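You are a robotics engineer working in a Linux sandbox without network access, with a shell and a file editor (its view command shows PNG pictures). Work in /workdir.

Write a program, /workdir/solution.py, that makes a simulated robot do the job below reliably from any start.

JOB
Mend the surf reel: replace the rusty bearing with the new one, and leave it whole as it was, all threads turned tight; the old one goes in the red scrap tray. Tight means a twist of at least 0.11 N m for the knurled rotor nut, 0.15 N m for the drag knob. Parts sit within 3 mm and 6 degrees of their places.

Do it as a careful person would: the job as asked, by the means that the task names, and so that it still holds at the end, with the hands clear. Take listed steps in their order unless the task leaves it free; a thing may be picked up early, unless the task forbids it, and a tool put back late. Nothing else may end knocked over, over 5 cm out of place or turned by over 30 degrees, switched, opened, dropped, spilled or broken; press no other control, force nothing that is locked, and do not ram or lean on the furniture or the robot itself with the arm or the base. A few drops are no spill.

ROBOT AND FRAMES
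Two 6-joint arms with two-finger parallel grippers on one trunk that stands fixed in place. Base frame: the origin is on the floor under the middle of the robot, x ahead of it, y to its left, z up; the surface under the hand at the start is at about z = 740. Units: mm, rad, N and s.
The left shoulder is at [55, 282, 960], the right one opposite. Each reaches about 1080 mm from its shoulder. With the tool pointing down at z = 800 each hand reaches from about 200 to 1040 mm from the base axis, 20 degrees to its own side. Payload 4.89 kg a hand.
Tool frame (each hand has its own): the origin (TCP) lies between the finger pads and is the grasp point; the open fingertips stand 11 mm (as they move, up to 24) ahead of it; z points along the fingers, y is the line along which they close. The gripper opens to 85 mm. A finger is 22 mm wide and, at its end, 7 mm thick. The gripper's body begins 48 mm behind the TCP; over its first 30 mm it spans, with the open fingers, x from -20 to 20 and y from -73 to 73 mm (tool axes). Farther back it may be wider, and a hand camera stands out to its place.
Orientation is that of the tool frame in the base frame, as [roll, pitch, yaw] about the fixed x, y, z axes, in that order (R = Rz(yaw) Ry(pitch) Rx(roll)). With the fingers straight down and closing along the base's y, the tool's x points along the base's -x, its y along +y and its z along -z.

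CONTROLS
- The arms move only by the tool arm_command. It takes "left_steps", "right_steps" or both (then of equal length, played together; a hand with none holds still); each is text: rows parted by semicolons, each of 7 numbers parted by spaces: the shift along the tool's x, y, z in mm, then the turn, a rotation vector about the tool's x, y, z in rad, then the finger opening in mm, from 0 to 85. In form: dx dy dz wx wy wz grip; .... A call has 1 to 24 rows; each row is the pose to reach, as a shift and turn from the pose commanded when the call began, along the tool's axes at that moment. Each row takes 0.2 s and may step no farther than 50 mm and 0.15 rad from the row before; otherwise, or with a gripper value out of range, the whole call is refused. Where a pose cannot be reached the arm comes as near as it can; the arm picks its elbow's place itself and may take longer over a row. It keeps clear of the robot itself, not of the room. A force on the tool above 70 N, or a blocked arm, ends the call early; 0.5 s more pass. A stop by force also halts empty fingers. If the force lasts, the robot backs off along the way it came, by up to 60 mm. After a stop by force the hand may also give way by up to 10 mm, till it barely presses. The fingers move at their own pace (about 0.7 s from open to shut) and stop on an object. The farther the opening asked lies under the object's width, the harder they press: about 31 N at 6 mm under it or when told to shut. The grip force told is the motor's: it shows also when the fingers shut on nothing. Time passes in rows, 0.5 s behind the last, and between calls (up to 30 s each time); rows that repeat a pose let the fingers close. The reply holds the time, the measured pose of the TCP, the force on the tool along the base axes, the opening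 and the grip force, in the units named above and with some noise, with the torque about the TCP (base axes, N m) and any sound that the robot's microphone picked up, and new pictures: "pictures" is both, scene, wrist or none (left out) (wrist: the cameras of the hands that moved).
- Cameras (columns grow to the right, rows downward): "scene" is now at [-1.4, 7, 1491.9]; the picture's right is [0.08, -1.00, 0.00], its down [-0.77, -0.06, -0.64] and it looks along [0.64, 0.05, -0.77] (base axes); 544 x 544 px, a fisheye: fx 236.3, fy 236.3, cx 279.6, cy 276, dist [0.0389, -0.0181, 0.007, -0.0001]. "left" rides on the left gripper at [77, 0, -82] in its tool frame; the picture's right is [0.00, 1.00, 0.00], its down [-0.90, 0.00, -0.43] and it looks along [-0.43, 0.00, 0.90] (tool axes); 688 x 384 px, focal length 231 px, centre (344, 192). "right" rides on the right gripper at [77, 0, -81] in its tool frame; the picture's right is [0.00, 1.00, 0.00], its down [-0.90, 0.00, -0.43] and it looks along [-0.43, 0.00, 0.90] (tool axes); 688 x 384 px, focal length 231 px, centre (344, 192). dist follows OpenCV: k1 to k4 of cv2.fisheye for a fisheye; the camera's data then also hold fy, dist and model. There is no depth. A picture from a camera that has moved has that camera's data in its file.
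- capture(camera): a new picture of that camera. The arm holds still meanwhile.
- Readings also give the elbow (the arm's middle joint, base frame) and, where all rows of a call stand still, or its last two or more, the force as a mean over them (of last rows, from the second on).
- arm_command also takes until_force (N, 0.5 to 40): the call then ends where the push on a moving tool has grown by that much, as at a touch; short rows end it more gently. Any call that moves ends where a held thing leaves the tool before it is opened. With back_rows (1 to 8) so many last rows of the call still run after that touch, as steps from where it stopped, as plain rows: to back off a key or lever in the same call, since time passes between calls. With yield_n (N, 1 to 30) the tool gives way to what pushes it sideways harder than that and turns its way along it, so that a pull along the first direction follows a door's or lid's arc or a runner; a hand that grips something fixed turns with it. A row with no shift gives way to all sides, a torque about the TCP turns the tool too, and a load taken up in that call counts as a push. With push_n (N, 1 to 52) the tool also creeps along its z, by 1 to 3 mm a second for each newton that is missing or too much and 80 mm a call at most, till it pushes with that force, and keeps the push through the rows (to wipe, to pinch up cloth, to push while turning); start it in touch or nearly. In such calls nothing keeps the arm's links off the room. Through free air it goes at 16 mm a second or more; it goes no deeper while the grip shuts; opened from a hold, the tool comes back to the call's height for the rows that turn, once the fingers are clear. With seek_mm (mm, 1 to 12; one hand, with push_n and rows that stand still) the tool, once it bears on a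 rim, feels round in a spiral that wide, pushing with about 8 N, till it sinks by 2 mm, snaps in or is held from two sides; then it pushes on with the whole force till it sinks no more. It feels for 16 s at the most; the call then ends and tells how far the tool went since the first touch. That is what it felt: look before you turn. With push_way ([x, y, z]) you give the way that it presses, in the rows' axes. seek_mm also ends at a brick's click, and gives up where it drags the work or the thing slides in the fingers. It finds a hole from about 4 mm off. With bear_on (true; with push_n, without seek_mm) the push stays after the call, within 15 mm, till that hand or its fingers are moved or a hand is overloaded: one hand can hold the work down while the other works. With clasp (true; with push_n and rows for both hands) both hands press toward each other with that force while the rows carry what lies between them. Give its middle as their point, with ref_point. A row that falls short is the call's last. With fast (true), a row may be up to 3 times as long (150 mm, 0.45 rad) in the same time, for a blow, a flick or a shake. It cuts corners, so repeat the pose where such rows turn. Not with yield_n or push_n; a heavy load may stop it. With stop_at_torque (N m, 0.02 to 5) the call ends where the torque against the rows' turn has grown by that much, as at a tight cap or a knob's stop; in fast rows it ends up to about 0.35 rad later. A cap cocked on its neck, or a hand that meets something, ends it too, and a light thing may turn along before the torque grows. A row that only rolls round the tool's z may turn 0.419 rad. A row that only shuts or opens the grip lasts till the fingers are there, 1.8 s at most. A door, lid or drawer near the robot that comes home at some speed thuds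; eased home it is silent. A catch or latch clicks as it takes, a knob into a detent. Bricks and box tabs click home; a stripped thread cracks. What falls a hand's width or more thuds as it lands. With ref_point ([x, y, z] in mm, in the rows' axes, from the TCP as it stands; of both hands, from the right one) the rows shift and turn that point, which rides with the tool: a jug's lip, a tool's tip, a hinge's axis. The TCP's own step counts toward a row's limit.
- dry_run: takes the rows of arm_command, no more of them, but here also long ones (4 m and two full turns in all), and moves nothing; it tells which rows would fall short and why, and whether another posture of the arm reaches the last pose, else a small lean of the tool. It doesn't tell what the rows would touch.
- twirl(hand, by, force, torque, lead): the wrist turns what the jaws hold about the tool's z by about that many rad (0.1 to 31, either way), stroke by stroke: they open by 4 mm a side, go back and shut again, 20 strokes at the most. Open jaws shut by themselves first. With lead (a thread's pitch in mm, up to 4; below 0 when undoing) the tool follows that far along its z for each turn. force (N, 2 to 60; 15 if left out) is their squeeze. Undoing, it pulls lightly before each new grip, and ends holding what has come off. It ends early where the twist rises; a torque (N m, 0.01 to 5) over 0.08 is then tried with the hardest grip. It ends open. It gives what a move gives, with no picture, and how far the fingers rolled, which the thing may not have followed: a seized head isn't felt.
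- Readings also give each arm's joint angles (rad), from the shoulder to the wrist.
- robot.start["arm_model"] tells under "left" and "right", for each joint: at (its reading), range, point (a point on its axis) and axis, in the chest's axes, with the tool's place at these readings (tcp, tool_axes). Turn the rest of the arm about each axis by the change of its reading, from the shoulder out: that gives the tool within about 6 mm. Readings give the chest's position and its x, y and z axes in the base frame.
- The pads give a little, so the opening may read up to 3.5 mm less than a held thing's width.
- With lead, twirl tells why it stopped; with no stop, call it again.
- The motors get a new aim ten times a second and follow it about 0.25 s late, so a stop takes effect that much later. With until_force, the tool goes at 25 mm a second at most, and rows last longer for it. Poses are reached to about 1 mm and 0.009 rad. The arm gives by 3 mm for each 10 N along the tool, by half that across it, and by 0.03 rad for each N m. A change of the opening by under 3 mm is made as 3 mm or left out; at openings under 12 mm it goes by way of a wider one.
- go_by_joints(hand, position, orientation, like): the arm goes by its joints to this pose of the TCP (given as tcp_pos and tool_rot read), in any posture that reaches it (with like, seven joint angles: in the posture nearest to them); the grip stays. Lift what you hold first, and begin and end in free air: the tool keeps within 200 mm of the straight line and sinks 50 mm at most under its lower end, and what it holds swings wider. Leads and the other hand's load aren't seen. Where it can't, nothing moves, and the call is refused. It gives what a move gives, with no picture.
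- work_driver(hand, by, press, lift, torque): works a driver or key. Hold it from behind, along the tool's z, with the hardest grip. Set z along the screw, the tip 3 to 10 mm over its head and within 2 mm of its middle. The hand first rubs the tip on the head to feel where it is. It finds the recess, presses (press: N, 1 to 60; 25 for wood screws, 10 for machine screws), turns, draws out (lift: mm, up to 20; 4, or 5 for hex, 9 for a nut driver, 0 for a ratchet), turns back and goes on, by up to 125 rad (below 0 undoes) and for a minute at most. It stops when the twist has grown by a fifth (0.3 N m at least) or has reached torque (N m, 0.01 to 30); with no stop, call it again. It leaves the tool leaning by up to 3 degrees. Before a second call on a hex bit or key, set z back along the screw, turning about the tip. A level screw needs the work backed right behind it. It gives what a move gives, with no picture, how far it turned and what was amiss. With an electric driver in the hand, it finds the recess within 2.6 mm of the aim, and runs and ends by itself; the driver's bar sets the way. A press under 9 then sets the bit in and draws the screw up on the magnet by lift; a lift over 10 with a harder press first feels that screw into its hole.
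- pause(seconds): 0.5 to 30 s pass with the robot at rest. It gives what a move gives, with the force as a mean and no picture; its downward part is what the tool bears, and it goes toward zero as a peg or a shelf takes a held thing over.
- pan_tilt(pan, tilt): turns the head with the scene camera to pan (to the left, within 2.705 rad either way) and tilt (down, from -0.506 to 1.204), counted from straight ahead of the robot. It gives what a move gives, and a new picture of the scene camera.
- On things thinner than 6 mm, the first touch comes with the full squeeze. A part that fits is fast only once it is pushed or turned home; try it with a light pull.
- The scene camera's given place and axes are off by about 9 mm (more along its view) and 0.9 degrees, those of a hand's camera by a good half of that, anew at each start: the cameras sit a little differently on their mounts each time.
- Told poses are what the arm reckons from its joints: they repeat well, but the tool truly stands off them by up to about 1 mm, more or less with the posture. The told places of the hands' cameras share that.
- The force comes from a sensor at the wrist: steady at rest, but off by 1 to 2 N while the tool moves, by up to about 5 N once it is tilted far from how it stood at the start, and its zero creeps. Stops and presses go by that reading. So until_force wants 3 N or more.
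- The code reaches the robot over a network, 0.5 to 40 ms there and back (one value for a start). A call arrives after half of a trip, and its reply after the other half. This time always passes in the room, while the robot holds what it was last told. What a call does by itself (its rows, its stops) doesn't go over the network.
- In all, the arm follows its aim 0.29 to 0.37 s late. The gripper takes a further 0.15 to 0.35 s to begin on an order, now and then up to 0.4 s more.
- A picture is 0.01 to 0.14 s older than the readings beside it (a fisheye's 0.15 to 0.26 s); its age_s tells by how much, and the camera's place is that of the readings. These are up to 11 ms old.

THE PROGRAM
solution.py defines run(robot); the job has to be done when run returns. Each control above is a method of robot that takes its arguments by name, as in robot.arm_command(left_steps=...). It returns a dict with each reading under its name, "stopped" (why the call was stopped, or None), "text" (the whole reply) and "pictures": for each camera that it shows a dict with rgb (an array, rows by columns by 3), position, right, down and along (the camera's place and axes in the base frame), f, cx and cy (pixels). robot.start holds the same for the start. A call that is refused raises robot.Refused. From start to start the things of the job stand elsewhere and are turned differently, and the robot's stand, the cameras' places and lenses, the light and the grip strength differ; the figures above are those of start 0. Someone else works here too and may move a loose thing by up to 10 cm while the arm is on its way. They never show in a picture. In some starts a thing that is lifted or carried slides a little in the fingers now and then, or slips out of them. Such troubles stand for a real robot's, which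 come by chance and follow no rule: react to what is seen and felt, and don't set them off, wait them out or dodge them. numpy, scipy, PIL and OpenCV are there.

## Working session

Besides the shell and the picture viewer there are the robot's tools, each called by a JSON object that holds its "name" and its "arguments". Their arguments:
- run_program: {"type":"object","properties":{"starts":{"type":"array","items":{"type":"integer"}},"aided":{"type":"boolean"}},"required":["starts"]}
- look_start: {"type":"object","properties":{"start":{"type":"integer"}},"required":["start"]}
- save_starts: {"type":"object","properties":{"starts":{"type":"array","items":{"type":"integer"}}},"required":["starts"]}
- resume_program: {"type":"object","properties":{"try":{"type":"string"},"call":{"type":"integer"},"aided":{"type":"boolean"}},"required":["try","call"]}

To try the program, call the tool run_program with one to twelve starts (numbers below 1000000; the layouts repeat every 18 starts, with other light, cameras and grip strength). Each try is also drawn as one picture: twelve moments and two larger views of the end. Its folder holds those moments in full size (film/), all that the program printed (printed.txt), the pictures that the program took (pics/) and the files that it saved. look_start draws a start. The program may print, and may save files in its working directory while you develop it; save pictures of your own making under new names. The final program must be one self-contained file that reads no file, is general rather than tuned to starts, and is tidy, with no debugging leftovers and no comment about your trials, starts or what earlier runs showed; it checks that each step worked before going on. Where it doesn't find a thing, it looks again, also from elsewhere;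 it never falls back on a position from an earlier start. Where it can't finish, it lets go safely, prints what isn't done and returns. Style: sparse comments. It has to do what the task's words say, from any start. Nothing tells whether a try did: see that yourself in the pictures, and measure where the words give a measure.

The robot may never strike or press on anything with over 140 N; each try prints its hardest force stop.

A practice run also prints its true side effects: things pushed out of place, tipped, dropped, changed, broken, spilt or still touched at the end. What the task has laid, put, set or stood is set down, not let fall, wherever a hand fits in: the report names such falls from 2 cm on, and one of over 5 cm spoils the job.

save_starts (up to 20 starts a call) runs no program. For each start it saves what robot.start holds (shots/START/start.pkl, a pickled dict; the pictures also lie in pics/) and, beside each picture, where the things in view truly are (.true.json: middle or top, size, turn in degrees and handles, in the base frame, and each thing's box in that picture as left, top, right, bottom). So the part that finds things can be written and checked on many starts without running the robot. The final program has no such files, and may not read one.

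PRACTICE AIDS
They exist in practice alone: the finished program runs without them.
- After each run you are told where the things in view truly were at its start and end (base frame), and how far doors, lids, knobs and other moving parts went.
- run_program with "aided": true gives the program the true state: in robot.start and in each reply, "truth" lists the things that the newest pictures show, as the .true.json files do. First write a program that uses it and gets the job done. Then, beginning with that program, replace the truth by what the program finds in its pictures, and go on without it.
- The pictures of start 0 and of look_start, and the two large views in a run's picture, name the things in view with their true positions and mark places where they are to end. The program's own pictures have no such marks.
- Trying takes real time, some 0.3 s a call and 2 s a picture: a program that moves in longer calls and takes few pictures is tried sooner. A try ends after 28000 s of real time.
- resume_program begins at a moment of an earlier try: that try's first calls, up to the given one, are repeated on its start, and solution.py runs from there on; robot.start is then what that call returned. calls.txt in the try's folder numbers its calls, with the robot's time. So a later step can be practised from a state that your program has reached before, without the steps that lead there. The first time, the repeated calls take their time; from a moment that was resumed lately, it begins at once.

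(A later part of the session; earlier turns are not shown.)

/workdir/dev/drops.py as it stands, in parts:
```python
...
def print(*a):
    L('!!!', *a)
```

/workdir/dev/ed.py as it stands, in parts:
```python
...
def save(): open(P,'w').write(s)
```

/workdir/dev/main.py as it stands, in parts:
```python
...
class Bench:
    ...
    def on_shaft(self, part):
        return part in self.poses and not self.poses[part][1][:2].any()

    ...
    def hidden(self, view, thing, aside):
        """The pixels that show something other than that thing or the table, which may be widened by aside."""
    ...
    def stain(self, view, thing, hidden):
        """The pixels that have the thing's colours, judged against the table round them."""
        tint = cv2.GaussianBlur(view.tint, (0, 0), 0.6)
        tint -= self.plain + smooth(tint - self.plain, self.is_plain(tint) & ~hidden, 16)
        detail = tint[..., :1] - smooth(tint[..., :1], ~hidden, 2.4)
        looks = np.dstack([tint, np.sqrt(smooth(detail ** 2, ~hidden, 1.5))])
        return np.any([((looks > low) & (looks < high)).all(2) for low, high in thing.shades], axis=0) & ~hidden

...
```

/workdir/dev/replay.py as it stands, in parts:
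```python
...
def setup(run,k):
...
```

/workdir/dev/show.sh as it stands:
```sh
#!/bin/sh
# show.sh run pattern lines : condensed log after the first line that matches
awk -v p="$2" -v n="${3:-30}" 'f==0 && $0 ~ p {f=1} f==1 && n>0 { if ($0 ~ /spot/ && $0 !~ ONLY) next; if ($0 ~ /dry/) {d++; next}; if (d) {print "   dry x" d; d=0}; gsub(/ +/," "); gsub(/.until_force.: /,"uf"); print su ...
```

```bash
cd /workdir && sh dev/show.sh 037_start14 "DROP 1" 900 "ratchet|bearing" | grep -E 'spot|!!!' | sed 's/TRUE.*//; s/\([0-9]\)\.[0-9]*\([] ]\)\( *[-0-9y]\)/\1\2\3/g' | grep -v 'False *$' | head -14 | cut -c1-190; grep -m3 'spot.*new bearing' runs/037_start14/log.txt | cut -c1-170; python - <<'E'
import sys; sys.path.insert(0,'/workdir/dev')
from replay import *
b,views,th,kw,tr,o=setup('037_start14',835)
print({t.name:p[1].round().tolist() for t,p in b.poses.items() if not b.on_shaft(t)})
v=views[0]; h=b.hidden(v,th,0); st=b.stain(v,th,h); img=v.rgb.copy(); img[h]//=2; img[st]=(255,0,255)
Image.fromarray(np.vstack([v.rgb,img])[::-1,::-1]).save('/tmp/k.png')
E
```

```text
 !!! DROP 1 call 121 at [ 75 -139.] foot 182 -> 
 !!! click ratchet: it slipped out of the fingers
 spot 3 pic [11] new bearing True ([51 90] yaw 0 tilt 0 m0.43 s1.00) ([ 105 -191] yaw 0 tilt 0 m0.59 s1.00) ([ 60 -107] yaw 0 tilt 0 m0.10 s0.45) 
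 spot 8 pic [12] new bearing True ([50 91] yaw 0 tilt 0 m0.51 s0.44) ([ 105 -193] yaw 0 tilt 0 m0.58 s1.00) ([ -3 -229] yaw 0 tilt 0 m0.11 s0.40) 
 spot 14 pic [13] new bearing True ([50 90] yaw 0 tilt 0 m0.35 s1.00) ([ 105 -190] yaw 0 tilt 0 m0.59 s1.00) ([ 61 -103] yaw 0 tilt 0 m0.10 s0.45) 
 spot 20 pic [14] new bearing True ([ 105 -192] yaw 0 tilt 0 m0.54 s1.00) ([51 90] yaw 0 tilt 0 m0.50 s1.00) 
 spot 24 pic [14] click ratchet True ([51 91] yaw 0 tilt 0 m0.21 s1.00) 
 spot 27 pic [18] new bearing True ([51 89] yaw 0 tilt 0 m0.49 s0.65) ([ 106 -194.6 ] yaw 0 tilt 0 m0.58 s1.00) ([ 17 -200.7 ] yaw 0 tilt 0 m0.08 s0.48) 
 spot 33 pic [19] new bearing True ([ 107 -188] yaw 0 tilt 0 m0.67 s0.28) ([51 90] yaw 0 tilt 0 m0.47 s1.00) 
 spot 37 pic [19] click ratchet False ([ 106 -193.3 ] yaw 0 tilt 0 m0.65 s0.29) 
 spot 39 pic [20] new bearing True ([ 104 -194] yaw 0 tilt 0 m0.58 s1.00) ([ -4 -225] yaw 0 tilt 0 m0.21 s0.46) ([-39 47] yaw 0 tilt 0 m0.19 s0.67) 
 spot 45 pic [21] new bearing True ([50 90] yaw 0 tilt 0 m0.41 s1.00) 
 spot 51 pic [22] new bearing True ([50 91] yaw 0 tilt 0 m0.48 s0.41) ([ 105 -193] yaw 0 tilt 0 m0.58 s1.00) ([ -1 -230] yaw 0 tilt 0 m0.12 s0.49) 
 spot 55 pic [22] click ratchet False ([ 290 -724] yaw 0 tilt 0 m0.09 s0.50) 
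   spot 1 pic [1] new bearing True ([50.21 90.87] yaw 0 tilt 0 m0.51 s1.00) TRUE [49.75 90.36] yaw 87.0 tilt 0 foot [0. 9.]
   spot 3 pic [11] new bearing True ([51.03 90.89] yaw 0 tilt 0 m0.43 s1.00) ([ 105.13 -191.89] yaw 0 tilt 0 m0.59 s1.00) ([  60.09 -107.42] yaw 0 tilt 0 m0.10 s0.45) TRU
   spot 8 pic [12] new bearing True ([50.77 91.01] yaw 0 tilt 0 m0.51 s0.44) ([ 105.81 -193.92] yaw 0 tilt 0 m0.58 s1.00) ([  -3.84 -229.32] yaw 0 tilt 0 m0.11 s0.40) TRU
{'scrap tray': [10.0, 195.0, 0.0], 'new bearing': [111.0, -224.0, 0.0], 'drag knob': [48.0, -119.0, 0.0], 'spool': [-13.0, -195.0, 0.0], 'spacer': [-30.0, -104.0, 0.0]}
```

View /tmp/k.png

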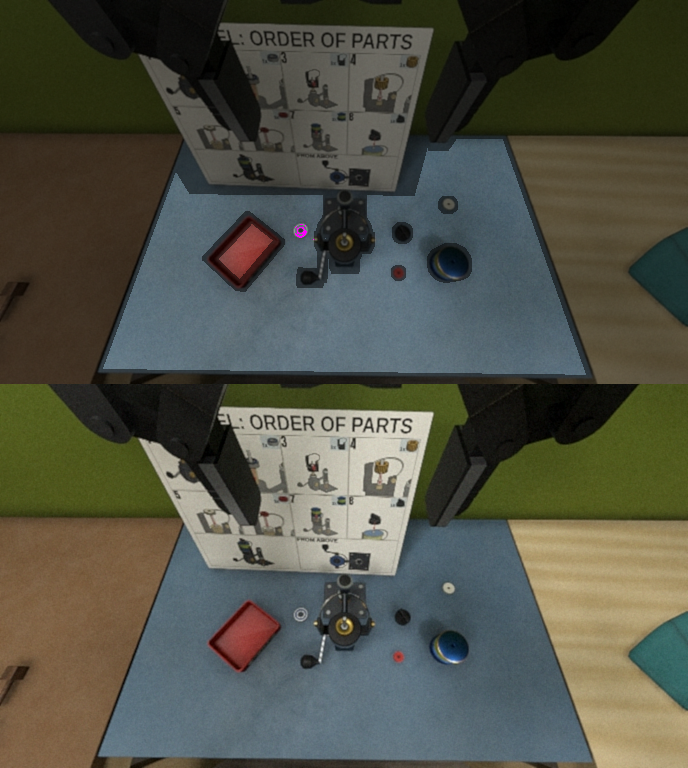

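```bash
cd /workdir && sh dev/show.sh 037_start5 "DROP 2" 4000 "rotor.[TF]" | grep -E -B2 '!!! rotor: the' | grep -v '^--' | sed 's/\([0-9]\)\.[0-9]*\([] ]\)\( *[-0-9j]\)/\1\2\3/g' | cut -c1-125 | head -18; sh dev/show.sh 037_start5 "DROP 2" 4000 "rotor.[TF]" | grep -E 'spot.*, .*True|TRUE.*foot \[ ?[1-9]|^ = \[' | sed 's/\([0-9]\)\.[0-9]*\([] ]\)\( *[-0-9yT]\)/\1\2\3/g' | cut -c1-140 | uniq | head -16; grep 'spot.*, .*nut True' runs/037_start12/log.txt | tail -1 | cut -c1-120;  grep 'spot.*, .*rotor True' runs/037_start10/log.txt | tail -1 | cut -c1-120
```

```text
 #278 t528 n2 g62 [ 46 -144 37] j0.24 F [-0.82, 0.25, 0.8] T0.00 w 62.2 
 #279 t530 n2 g56 [ 46 -144 37] j0.24 F [-0.81, 0.13, -0.06] T0.00 w 55.9 
 !!! rotor: the fingers did not close on it
 #385 t741 n2 g57 [ 87 -89 39] j-0.56 F [-1.13, -0.12, 0.08] T0.01 w 57.4 
 #386 t742 n2 g51 [ 87 -89 39] j-0.56 F [-1.46, -0.03, -0.07] T0.00 w 51.1 
 !!! rotor: the fingers did not close on it
 #449 t872 n2 g85 [ 67 -104 109] j3.06 F [-1.3, -0.5, -0.2] T0.02 w 84.0 
 #450 t872 n21 g85 {uf7} [ 67 -104 109] j3.06 F [-1.4, -0.5, -0.1] T0.00 w 84.0 
 !!! rotor: the fingers did not get round it
 #482 t931 n2 g63 [ 67 -102 34] j-0.04 F [-1.53, -0.38, 2.27] T0.01 w 69.9 LOST 
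 #483 t932 n2 g57 [ 68 -102 37] j-0.04 F [-0.92, -0.11, 5.33] T0.04 w 63.6 
 !!! rotor: the fingers did not close on it
 spot 18 pic [18, 19, 20] rotor True ([ 47 -133.3 ] yaw -55 tilt 115 m0.44 s0.97) TRUE [ 62 -155] yaw 35.0 tilt 116 foot [-22 73.]
 spot 27 pic [22, 23, 24] rotor True ([ 41 -142] yaw -59 tilt 99 m0.39 s0.95) TRUE [ 53 -165] yaw 27.0 tilt 102 foot [-20 81.]
 TRUE [ 52 -164] yaw 26.0 tilt 102 foot [ 48 148.]
 = [ 86 -98 35 1.8 0. ]
 spot 28 pic [25, 26, 27] rotor True ([ 58 -104] yaw 10 tilt 100 m0.39 s0.85) TRUE [ 84 -103] yaw 98.0 tilt 102 foot [-20 81.]
 spot 29 pic [28, 29, 30] rotor True ([ 58 -103] yaw 9 tilt 101 m0.44 s0.82) TRUE [ 84 -103] yaw 98.0 tilt 102 foot [-20 81.]
 spot 45 pic [35, 36, 37] rotor True ([ 81 -82] yaw -4 tilt 116 m0.37 s0.83) TRUE [106 -86] yaw 86.0 tilt 116 foot [-22 73.]
 spot 54 pic [39, 40, 41] rotor True ([ 79 -95] yaw -16 tilt 90 m0.35 s0.83) TRUE [ 102 -105] yaw 75.0 tilt 90 foot [-10 77.]
 TRUE [ 106 -105] yaw 75.0 tilt 88 foot [ 57 147.]
 = [ 84 -99 36 1.8 0. ]
 spot 55 pic [42, 43, 44] rotor True ([ 67 -102] yaw 10 tilt 89 m0.40 s0.83) TRUE [ 92 -101] yaw 101.0 tilt 90 foot [-10 77.]
 spot 56 pic [45, 46, 47] rotor True ([ 67 -102] yaw 11 tilt 89 m0.38 s0.85) TRUE [ 92 -101] yaw 101.0 tilt 90 foot [-10 77.]
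 spot 65 pic [49, 50, 51] rotor True ([ 67 -102] yaw 10 tilt 89 m0.38 s0.84) TRUE [ 92 -101] yaw 101.0 tilt 90 foot [-10 77.]
 spot 74 pic [53, 54, 55] rotor True ([ 68 -99] yaw 9 tilt 89 m0.38 s0.84) TRUE [ 92 -99] yaw 100.0 tilt 90 foot [-10 77.]
     spot 112 pic [66, 67, 68] rotor nut True ([  4.47 -32.96] yaw -33 tilt 90 m0.68 s0.89) TRUE [  2.19 -34.12] yaw -11
     spot 472 pic [121, 122, 123] rotor True ([43.29 65.31] yaw 11 tilt 110 m0.46 s0.71) TRUE [68.15 73.04] yaw 104.0 ti
```

```bash
cd /workdir && ls && ls dev && wc -l dev/main.py && cmp dev/main.py dev/main_036.py && sed -n 1,420p dev/main.py
```

```text
dev
pics
runs
shots
solution.py
start0
__pycache__
base.py
brief.py
build.sh
cal.pkl
cal_all.py
crop.py
crop105.png
data.py
drops.py
ed.py
exp1.py
exp2.py
eye0.py
feels.py
fit0.py
main.py
main_030.py
main_036.py
mont.py
ortho.py
perch.py
replay.py
show.sh
t_cal.py
t_dbg.py
t_fit.py
t_multi.py
t_room.py
t_rot.py
t_spot.py
t_spot2.py
t_spot3.py
tail.py
v1.py
v1lib.py
v2.py
1255 dev/main.py
"""Mends the surf reel: strips the shaft, swaps the bearing and builds the reel up again.

Places are in mm from the point of the table under the shaft, once that has been found.
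A hand pose is [x, y, z, yaw, lean]; a thing's pose is (rotation matrix, middle of its foot).
"""
from contextlib import suppress
from dataclasses import dataclass
from functools import cached_property
from itertools import product

import cv2
import numpy as np
from scipy.optimize import least_squares
from scipy.spatial import ConvexHull, cKDTree
from scipy.spatial.distance import cdist
from scipy.spatial.transform import Rotation as Rot

TABLE = 740.0
SHAFT, COLLAR, PINION = 170.0, 130.0, 122.0  # heights of their tops
RIM_RADIUS, RIM_HEIGHT = 26.3, 161.0  # inner edge of the spool's gold rim
THREAD = 6.0  # length of both threads, which rise 1 mm a turn
TRAY_FLOOR = 4.0
OVERVIEW = 390.0
OPEN = 85.0
STROKE = 2.85  # wrist angle at either end of a screwing stroke
LEANS = -0.95, 0.55  # beyond these the hand's body or camera meets the table
SLANT = 0.38
CAMERA = np.array([77.0, 0.0, -81.0])
CLEAR = 85.0  # above anything that lies on the table
EXACT, ROUGH, VAGUE = 3.5, 8.0, 14.0  # how far an upright, a fallen and a perched part may be from where it is taken for
KNOB_START = -0.26  # the yaw from which the knob's turns end as it stood
YAWS = sorted(np.arange(-8, 9) * 0.3, key=abs)
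LOOKOUTS = [[0, -170, OVERVIEW, 0, 0], [0, 200, OVERVIEW, 0, 0], [0, 0, OVERVIEW, 0, 0],
            [50, -110, 240, 1.57, 0], [50, 110, 240, -1.57, 0], [-70, -330, 300, 0, 0], [-90, 280, 300, 0, 0]]
CLOSE_UPS = [[40, 60, 235, 0, 0], [40, -60, 235, 0, 0], [0, 0, 215, -1.57, 0], [0, 0, 215, 0, 0], [0, 0, 215, 1.57, 0]]
TOUCHED, LOST, SETTLED = 'changed by as much', 'left the tool', 'held from two sides'


class Trouble(Exception):
    pass


# ---------------------------------------------------------------- shapes

def facing(yaw=0.0, lean=0.0):
    return Rot.from_euler('yz', [-lean, yaw]).as_matrix() @ np.diag([-1.0, 1.0, -1.0])


def turned(yaw=0.0, tilt=0.0, spin=0.0):
    return Rot.from_euler('ZYZ', [yaw, tilt, spin]).as_matrix()


def heading(v):
    return np.arctan2(v[1], v[0])


def wrap(angle):
    return (angle + np.pi) % (2 * np.pi) - np.pi


def circle(n):
    a = np.arange(n) * 2 * np.pi / n
    return np.c_[np.cos(a), np.sin(a)]


def grid(centre, half, step=1.0):
    xs, ys = (np.arange(-h, h + 0.01, step) for h in half)
    return np.stack(np.meshgrid(xs, ys, indexing='ij'), -1) + centre


def line(a, b, step, turn=0.13):
    a, d = np.array(a, float), np.subtract(b, a)
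    n = int(np.ceil(max(np.linalg.norm(d[:3]) / step, np.linalg.norm(d[3:]) / turn, 1)))
    return [a + d * k / n for k in range(1, n + 1)]


def ramp(angle, depth=0.0, step=0.41):
    n = max(1, int(np.ceil(abs(angle) / step)))
    return [(depth, angle * k / n) for k in range(1, n + 1)]


def at_height(pose, z):
    return np.r_[pose[:2], z, pose[3:]]


@dataclass(eq=False)
class Solid:
    """A convex piece. Pieces with the same tag look alike; tag 1 bears the thing's own colour."""
    corners: np.ndarray
    tag: int = 1

    @cached_property
    def skin(self):
        low, high = self.corners.min(0), self.corners.max(0)
        step = max(4.0, (high - low).max() / 45)
        ticks = [np.linspace(a, b, int((b - a) / step) + 2) for a, b in zip(low, high)]
        points = np.stack(np.meshgrid(*ticks), -1).reshape(-1, 3)
        planes = ConvexHull(self.corners).equations
        out = (points @ planes[:, :3].T + planes[:, 3]).max(1)
        return np.r_[self.corners, points[(out < 0.01) & (out > -0.9 * step)]]


def drum(radius, z0, z1, tag=1, x=0.0):
    return Solid(np.array([[*p, z] for z in (z0, z1) for p in circle(24) * radius + [x, 0]]), tag)


def block(xs, ys, zs, tag=1):
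    return Solid(np.array(list(product(xs, ys, zs)), float), tag)


def wire(points, half, tag=1):
    cube = block(*[(-half, half)] * 3).corners
    return [Solid(np.r_[cube + a, cube + b], tag) for a, b in zip(points, points[1:])]


def faces(height, *rings):
    """Concentric discs, as (radius, tag), on both faces of a round part."""
    return [drum(radius, z, z + 0.01, tag) for k, (radius, tag) in enumerate(rings, 1)
            for z in (-0.02 * k, height + 0.02 * k)]


def tip(opening):
    """How far the fingertips stand ahead of the TCP."""
    return np.sqrt(57.5 ** 2 - (opening / 2 - 5.7) ** 2) - 33


def hand_boxes(opening):
    """Lower and upper corners in the tool frame: fingertips, fingers, links and palm, then camera and wrist."""
    inner, links, end = opening / 2, min(73, opening / 2 + 44), tip(opening)
    side = np.array([[[-11, inner, end - 12], [11, inner + 7.5, end]],
                     [[-11, inner, -25], [11, inner + 13.5, end - 12]],
                     [[-20, 10, -48], [20, links, -22]]])
    return np.array([*side, *np.sort(side * [1, -1, 1], axis=1), [[-20, -links, -88], [20, links, -48]],
                     [[-55, -20, -120], [100, 21, -75]], [[-37.5, -37.5, -203], [37.5, 37.5, -80]],
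                     [[-55, -55, -300], [55, 55, -190]]])


def wrist_joints(pose):
    """The middles of the two housings that stand out from the wrist, toward the robot and to its right."""
    along, normal = facing(*pose[3:])[:, 2], np.array([-0.3, 0.954, 0.0])
    back = np.cross(normal, along)
    return pose[:3] - 242 * along + 100 * back / np.linalg.norm(back) - np.outer([0, 127], normal)


def box_corners(box):
    return block(*box.T).corners


# ---------------------------------------------------------------- the things

ANY = np.inf


def shade(light=(-ANY, ANY), warm=(-ANY, ANY), green=(-ANY, ANY), crisp=(-ANY, ANY)):
    """A range of looks, in log ratios against the table top."""
    return np.array([light, warm, green, crisp]).T


BLACK = [shade((-ANY, -0.4), (0.14, 0.6), (-0.12, 0.06))]
RED = [shade(warm=(0.6, ANY), green=(-ANY, -0.2))]
CREAM = [shade((0.2, ANY), (0.15, 0.7), (-0.12, 0.15))]
BRASS = [shade(warm=(0.55, ANY), green=(0.08, ANY))]
RUST = [shade((-ANY, 0.1), (0.4, ANY), (-0.2, 0.1))]
BLUE_OR_LIME = [shade(warm=(-ANY, -0.3)), shade(warm=(0.4, ANY), green=(0.25, ANY))]
STEEL_AND_BLUE = [shade((-0.8, ANY), (-ANY, -0.13), (-ANY, 0.1)), shade((0.25, ANY), (-ANY, 0.45), (-0.12, 0.1)),
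                  shade((-0.7, ANY), (-ANY, 0.25), (-0.12, 0.1), (0.05, ANY))]
ON_SIDE = (np.pi / 2, 0.0),


@dataclass(eq=False)
class Thing:
    name: str
    solids: list
    shades: list
    height: float
    marked: bool = False  # its yaw shows
    falls: tuple = ()  # (tilt, spin) of the ways it can lie when not upright

    @cached_property
    def corners(self):
        return np.concatenate([solid.corners for solid in self.solids])

    @cached_property
    def radius(self):
        return np.linalg.norm(self.corners[:, :2], axis=1).max()

    @cached_property
    def top(self):
        return self.corners[:, 2].max()

    def middle(self, pose):
        return pose[1] + pose[0][:, 2] * self.height / 2

    def heights(self, pose):
        return self.corners @ pose[0][2] + pose[1][2]

    def resting(self, q, floor):
        """The pose with the middle over q[:2] and the attitude q[2:] that just touches the floor."""
        turn = turned(*q[2:])
        return turn, np.r_[q[:2] - turn[:2, 2] * self.height / 2, floor - (self.corners @ turn[2]).min()]


@dataclass(eq=False)
class Part(Thing):
    seat: float = 0.0  # height of its foot on the reel
    width: float = 0.0  # between the fingers
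    bite: float = 0.0  # height of the fingertips over its foot in a grip
    feeler: float = 12.0  # opening at which the fingertips land on its top
    sag: float = 8.0  # how far it can slide in the fingers and still be held
    torque: float = 0.0
    twin: bool = False  # the same either way up

    @property
    def hold(self):
        return self.bite + tip(self.width)

    @property
    def spread(self):
        return min(OPEN, self.width + (8 if self.seat == NUT.seat else 12))


BAIL = np.array([[39.2 * np.sin(a), 37.3 * np.cos(a), 56.5 + 16.3 * np.sin(a)] for a in np.linspace(0.1, 3.04, 25)])


def rotor_solids():
    solids = [drum(26, 0, 21, 2), drum(26, 21, 24), *wire(BAIL[::3], 1, 3)]
    for side in (1, -1):
        solids += [block((-7, 7), (34 * side, 39 * side), (6, 62)), block((-7, 7), (24 * side, 39 * side), (6, 17))]
    return solids


def tray_solids():
    solids = [block((-55, 55), (-45, 45), (0, TRAY_FLOOR))]
    for s in (1, -1):
        solids += [block((52 * s, 55 * s), (-45, 45), (0, 24)), block((-55, 55), (42 * s, 45 * s), (0, 24))]
    return solids


KNOB = Part('drag knob', [drum(16, 0, 11), block((-3, 3), (-14.5, 14.5), (11, 25))], BLACK, 25, True,
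            (*ON_SIDE, (np.pi / 2, np.pi / 2), (2.32, 0.0), (np.pi, 0.0)),
            seat=161, width=32, bite=2.4, feeler=0, torque=0.19)
SPOOL = Part('spool', [drum(28.5, 0, 21), drum(26, 21, 41, 2), drum(28.5, 41, 43.9, 3), drum(26.3, 43.9, 44)],
             BLUE_OR_LIME, 44, False, (*ON_SIDE, (np.pi, 0.0)), seat=117, width=56, bite=36.5, feeler=30)
SPACER = Part('spacer', [drum(9.5, 0, 6), *faces(6, (2.6, 2))], RED, 6, False, ON_SIDE,
              seat=136, width=19, bite=1.2, twin=True)
RATCHET = Part('click ratchet', [drum(12.3, 0, 6, 3), *faces(6, (12.3, 1), (2.6, 2))], CREAM, 6, False, ON_SIDE,
               seat=130, width=25, bite=1.2, twin=True)
NUT = Part('rotor nut', [drum(12.4, 0, 15), *faces(15, (5.2, 2))], BRASS, 15, False, ON_SIDE,
           seat=114, width=25, bite=7.9, feeler=15, torque=0.16, twin=True)
ROTOR = Part('rotor', rotor_solids(), BLACK, 24, True,
             ((1.38, 0.0), (2.03, np.pi), (1.57, np.pi), (1.57, 1.57), (1.57, -1.57), (2.87, np.pi)),
             seat=89, width=78, bite=42, feeler=15, sag=20)
OLD = Part('rusty bearing', [drum(14, 0, 9), *faces(9, (5.8, 2))], RUST, 9, False, ON_SIDE,
           seat=92, width=28, bite=2.1, feeler=15, twin=True)
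NEW = Part('new bearing', [drum(14, 0, 9, 4), *faces(9, (14, 2), (11.5, 1), (8.2, 2), (5.8, 3))], STEEL_AND_BLUE, 9,
           False, ON_SIDE, seat=92, width=28, bite=2.1, feeler=15, twin=True)
TRAY = Thing('scrap tray', tray_solids(), RED, 24, True)
STACK = [KNOB, SPOOL, SPACER, RATCHET, NUT, ROTOR]

# Gearbox, pinion, shaft, crank and stand.
REEL_BODY = [block((-29, 29), (-22, 20), (20, 85)), drum(22, 85, 91), drum(6, 91, COLLAR), drum(3, COLLAR, SHAFT),
             *wire(np.array([[0, 15, 58], [0, 39, 58], [-42, 39, 32]]), 4),
             Solid(drum(13, 42, 79).corners[:, [0, 2, 1]] + [-42, 0, 32]), block((25, 84), (-7, 7), (55, 90)),
             drum(14, 0, 112, x=84), block((43, 127), (-42, 42), (0, 5))]


# ---------------------------------------------------------------- pictures

class View:
    def __init__(self, shot, origin, mount):
        self.told = np.array(shot['position']) - origin, np.array([shot['right'], shot['down'], shot['along']]).T
        self.f, self.centre = shot['f'], np.array([shot['cx'], shot['cy']]) - 0.5
        self.hand = [corners - origin for corners in shot['hand']]
        r, g, b = np.log(np.asarray(shot['rgb'], 'f4') + 8).transpose(2, 0, 1)
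        self.tint = np.dstack([(r + g + b) / 3, r - b, g - (r + b) / 2])
        self.adjust(mount)

    def adjust(self, mount):
        place, axes = self.told
        self.place, self.axes = place + axes @ mount[:3], axes @ Rot.from_rotvec(mount[3:]).as_matrix()

    def project(self, points):
        d = (points - self.place) @ self.axes
        return self.centre + self.f * d[..., :2] / np.maximum(d[..., 2:], 5)

    def on_plane(self, pixels, z):
        ray = (pixels - self.centre) / self.f @ self.axes[:, :2].T + self.axes[:, 2]
        return self.place[:2] + ray[..., :2] * (z - self.place[2]) / np.minimum(ray[..., 2:], -0.01)

    @cached_property
    def thin_lines(self):
        light = self.tint[..., 0].copy()
        return cv2.dilate(np.abs(cv2.GaussianBlur(light, (0, 0), 0.6) - cv2.medianBlur(light, 5)), np.ones((3, 3)))

    def pick(self, image, points):
        return cv2.remap(image, self.project(points).astype('f4'), None, cv2.INTER_LINEAR)

    def shows_wire(self, points):
        return min(1.0, np.percentile(self.pick(self.thin_lines, points[None]), 30) / 0.15)

    def sample(self, xy, z):
        pixels = self.project(np.dstack([xy, np.full(xy.shape[:2], z)])).astype('f4')
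        return cv2.remap(self.tint, pixels, None, cv2.INTER_LINEAR, borderValue=(0, 1, 1))


def fill(canvas, pixels, value):
    cv2.fillConvexPoly(canvas, cv2.convexHull((pixels * 16).round().astype('i4')), value, shift=4)


def smooth(image, mask, sigma):
    """A blur that draws on the masked pixels alone."""
    weight = mask[..., None].astype('f4')
    blurred = cv2.GaussianBlur(np.dstack([image * weight, weight]), (0, 0), sigma)
    return blurred[..., :-1] / (blurred[..., -1:] + 1e-3)


def largest_blob(mask):
    _, labels, stats, _ = cv2.connectedComponentsWithStats(mask.astype('u1'))
    return labels == 1 + np.argmax(np.r_[stats[1:, cv2.CC_STAT_AREA], 0])


def spool_centre(view, centre, half):
    """The best place for a blue ring of the spool's size round a dark knob, and how well it fits."""
    xy = grid(centre, np.add(half, 32))
    blue = np.clip(-(view.sample(xy, RIM_HEIGHT)[..., 1] + 0.35) / 0.4, 0, 1)
    r = np.linalg.norm(grid([0, 0], [32, 32]), axis=2)
    zones = ((r > 21) & (r < 26), 1), ((r > 28) & (r < 31), -1), (r < 8, -0.5)
    score = cv2.filter2D(blue, -1, sum(zone * weight / zone.sum() for zone, weight in zones))[32:-32, 32:-32]
    best = np.unravel_index(score.argmax(), score.shape)
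    return xy[32:-32, 32:-32][best], score[best]


def rim_pixels(view, centre):
    radii, ways = RIM_RADIUS + np.arange(-3, 3, 0.1), circle(72)
    warmth = view.sample(centre + ways[:, None] * radii[:, None], RIM_HEIGHT)[..., 1]
    rise = np.gradient(cv2.GaussianBlur(warmth, (19, 1), 3), 0.1, axis=1)
    edge = rise.argmax(1)
    good = (rise.max(1) > 0.2) & (edge > 2) & (edge < len(radii) - 3) & (warmth[:, :10].mean(1) < -0.4)
    return view.project(np.c_[centre + ways * radii[edge, None], np.full(len(ways), RIM_HEIGHT)])[good]


def calibrate(views):
    """The shaft's place and the camera's true seat on the hand, from the spool's rim in all the views."""
    def misses(q):
        out = [q[2:5] / 2.5, q[5:] / 0.0045]
        for view, rim in zip(views, rims):
            view.adjust(q[2:])
            off = np.linalg.norm(view.on_plane(rim, RIM_HEIGHT) - q[:2], axis=1) - RIM_RADIUS
            out.append(off * 280 / (view.place[2] - RIM_HEIGHT))
        return np.concatenate(out)

    q = np.zeros(8)
    centres = [spool_centre(view, q[:2], [18, 18])[0] for view in views]
    for _ in range(2):
        rims = [rim_pixels(view, centre) for view, centre in zip(views, centres)]
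        fit = least_squares(misses, q, loss='soft_l1', x_scale=[1] * 5 + [0.003] * 3)
        q, centres = fit.x, [fit.x[:2]] * len(views)
    if sum(len(rim) > 25 for rim in rims) < 5 or np.median(np.abs(fit.fun)) > 1:
        raise Trouble('the spool did not show clearly')
    return q[:2], q[2:]


def blobs(view, thing, stain):
    """Where on the table there are stains of about the thing's size, the likeliest first."""
    closed = cv2.morphologyEx(stain.astype('u1'), cv2.MORPH_CLOSE, np.ones((5, 5), 'u1'))
    _, _, stats, centres = cv2.connectedComponentsWithStats(closed)
    found = []
    for pixel, area in zip(centres[1:], stats[1:, cv2.CC_STAT_AREA]):
        xy = view.on_plane(pixel, thing.height / 2)
        size = area / cv2.contourArea(cv2.convexHull(view.project(thing.corners + [*xy, 0]).astype('f4')))
        if 0.08 < size < 3 and area > 8:
            found.append((abs(np.log(size / 0.8)), xy))
    return [xy for _, xy in sorted(found, key=lambda blob: blob[0])]


def climb(score, q, steps, rounds):
    q, best = np.array(q, float), score(np.array(q, float))
    moves = np.diag(steps)[np.nonzero(steps)]
    for _ in range(rounds):
        for _ in range(12):
            before = best
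            for move in (*moves, *-moves):
                if (value := score(q + move)) > best:
                    q, best = q + move, value
            if best == before:
                break
        moves = moves / 2
    return best, q


class Patch:
    """The part of a picture round one spot, to lay the outline of a thing on."""

    def __init__(self, view, thing, xy, hidden, stain):
        self.view, self.thing = view, thing
        pixels = view.project(drum(thing.radius + 14, 0, thing.top).corners + [*xy, 0])
        self.corner, size = pixels.min(0), np.ptp(pixels, axis=0)
        self.zoom = 130 / size.max()
        columns, rows = (np.arange(int(n * self.zoom)) for n in size)
        at = (np.stack(np.meshgrid(columns, rows), -1) / self.zoom + self.corner).astype('f4')
        self.seen = cv2.remap((~hidden).astype('u1'), at, None, cv2.INTER_NEAREST) > 0
        self.stain = cv2.remap(stain.astype('f4'), at, None, cv2.INTER_LINEAR)
        tint = cv2.remap(view.tint, at, None, cv2.INTER_LINEAR)[self.seen] * [0.6, 1.0, 1.4]
        self.tint = (tint - tint.sum(0) / max(1, len(tint))).T.copy()

    def paint(self, pose):
        canvas = np.zeros(self.seen.shape, 'u1')
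        pieces = [(solid.corners @ pose[0].T + pose[1], solid.tag) for solid in self.thing.solids]
        for corners, tag in sorted(pieces, key=lambda piece: -np.linalg.norm(piece[0].mean(0) - self.view.place)):
            fill(canvas, (self.view.project(corners) - self.corner) * self.zoom, tag)
        return canvas

    def explained(self, pose):
        """The share of the patch's variance that goes once each tag has a colour of its own."""
        tags = self.paint(pose)[self.seen]
        count = np.bincount(tags) + 1e-6
        bail = 0.1 * self.view.shows_wire(BAIL @ pose[0].T + pose[1]) if self.thing is ROTOR else 0
        return bail + sum((np.bincount(tags, t) ** 2 / count).sum() for t in self.tint) / (self.tint ** 2).sum()

    def agreement(self, pose):
```

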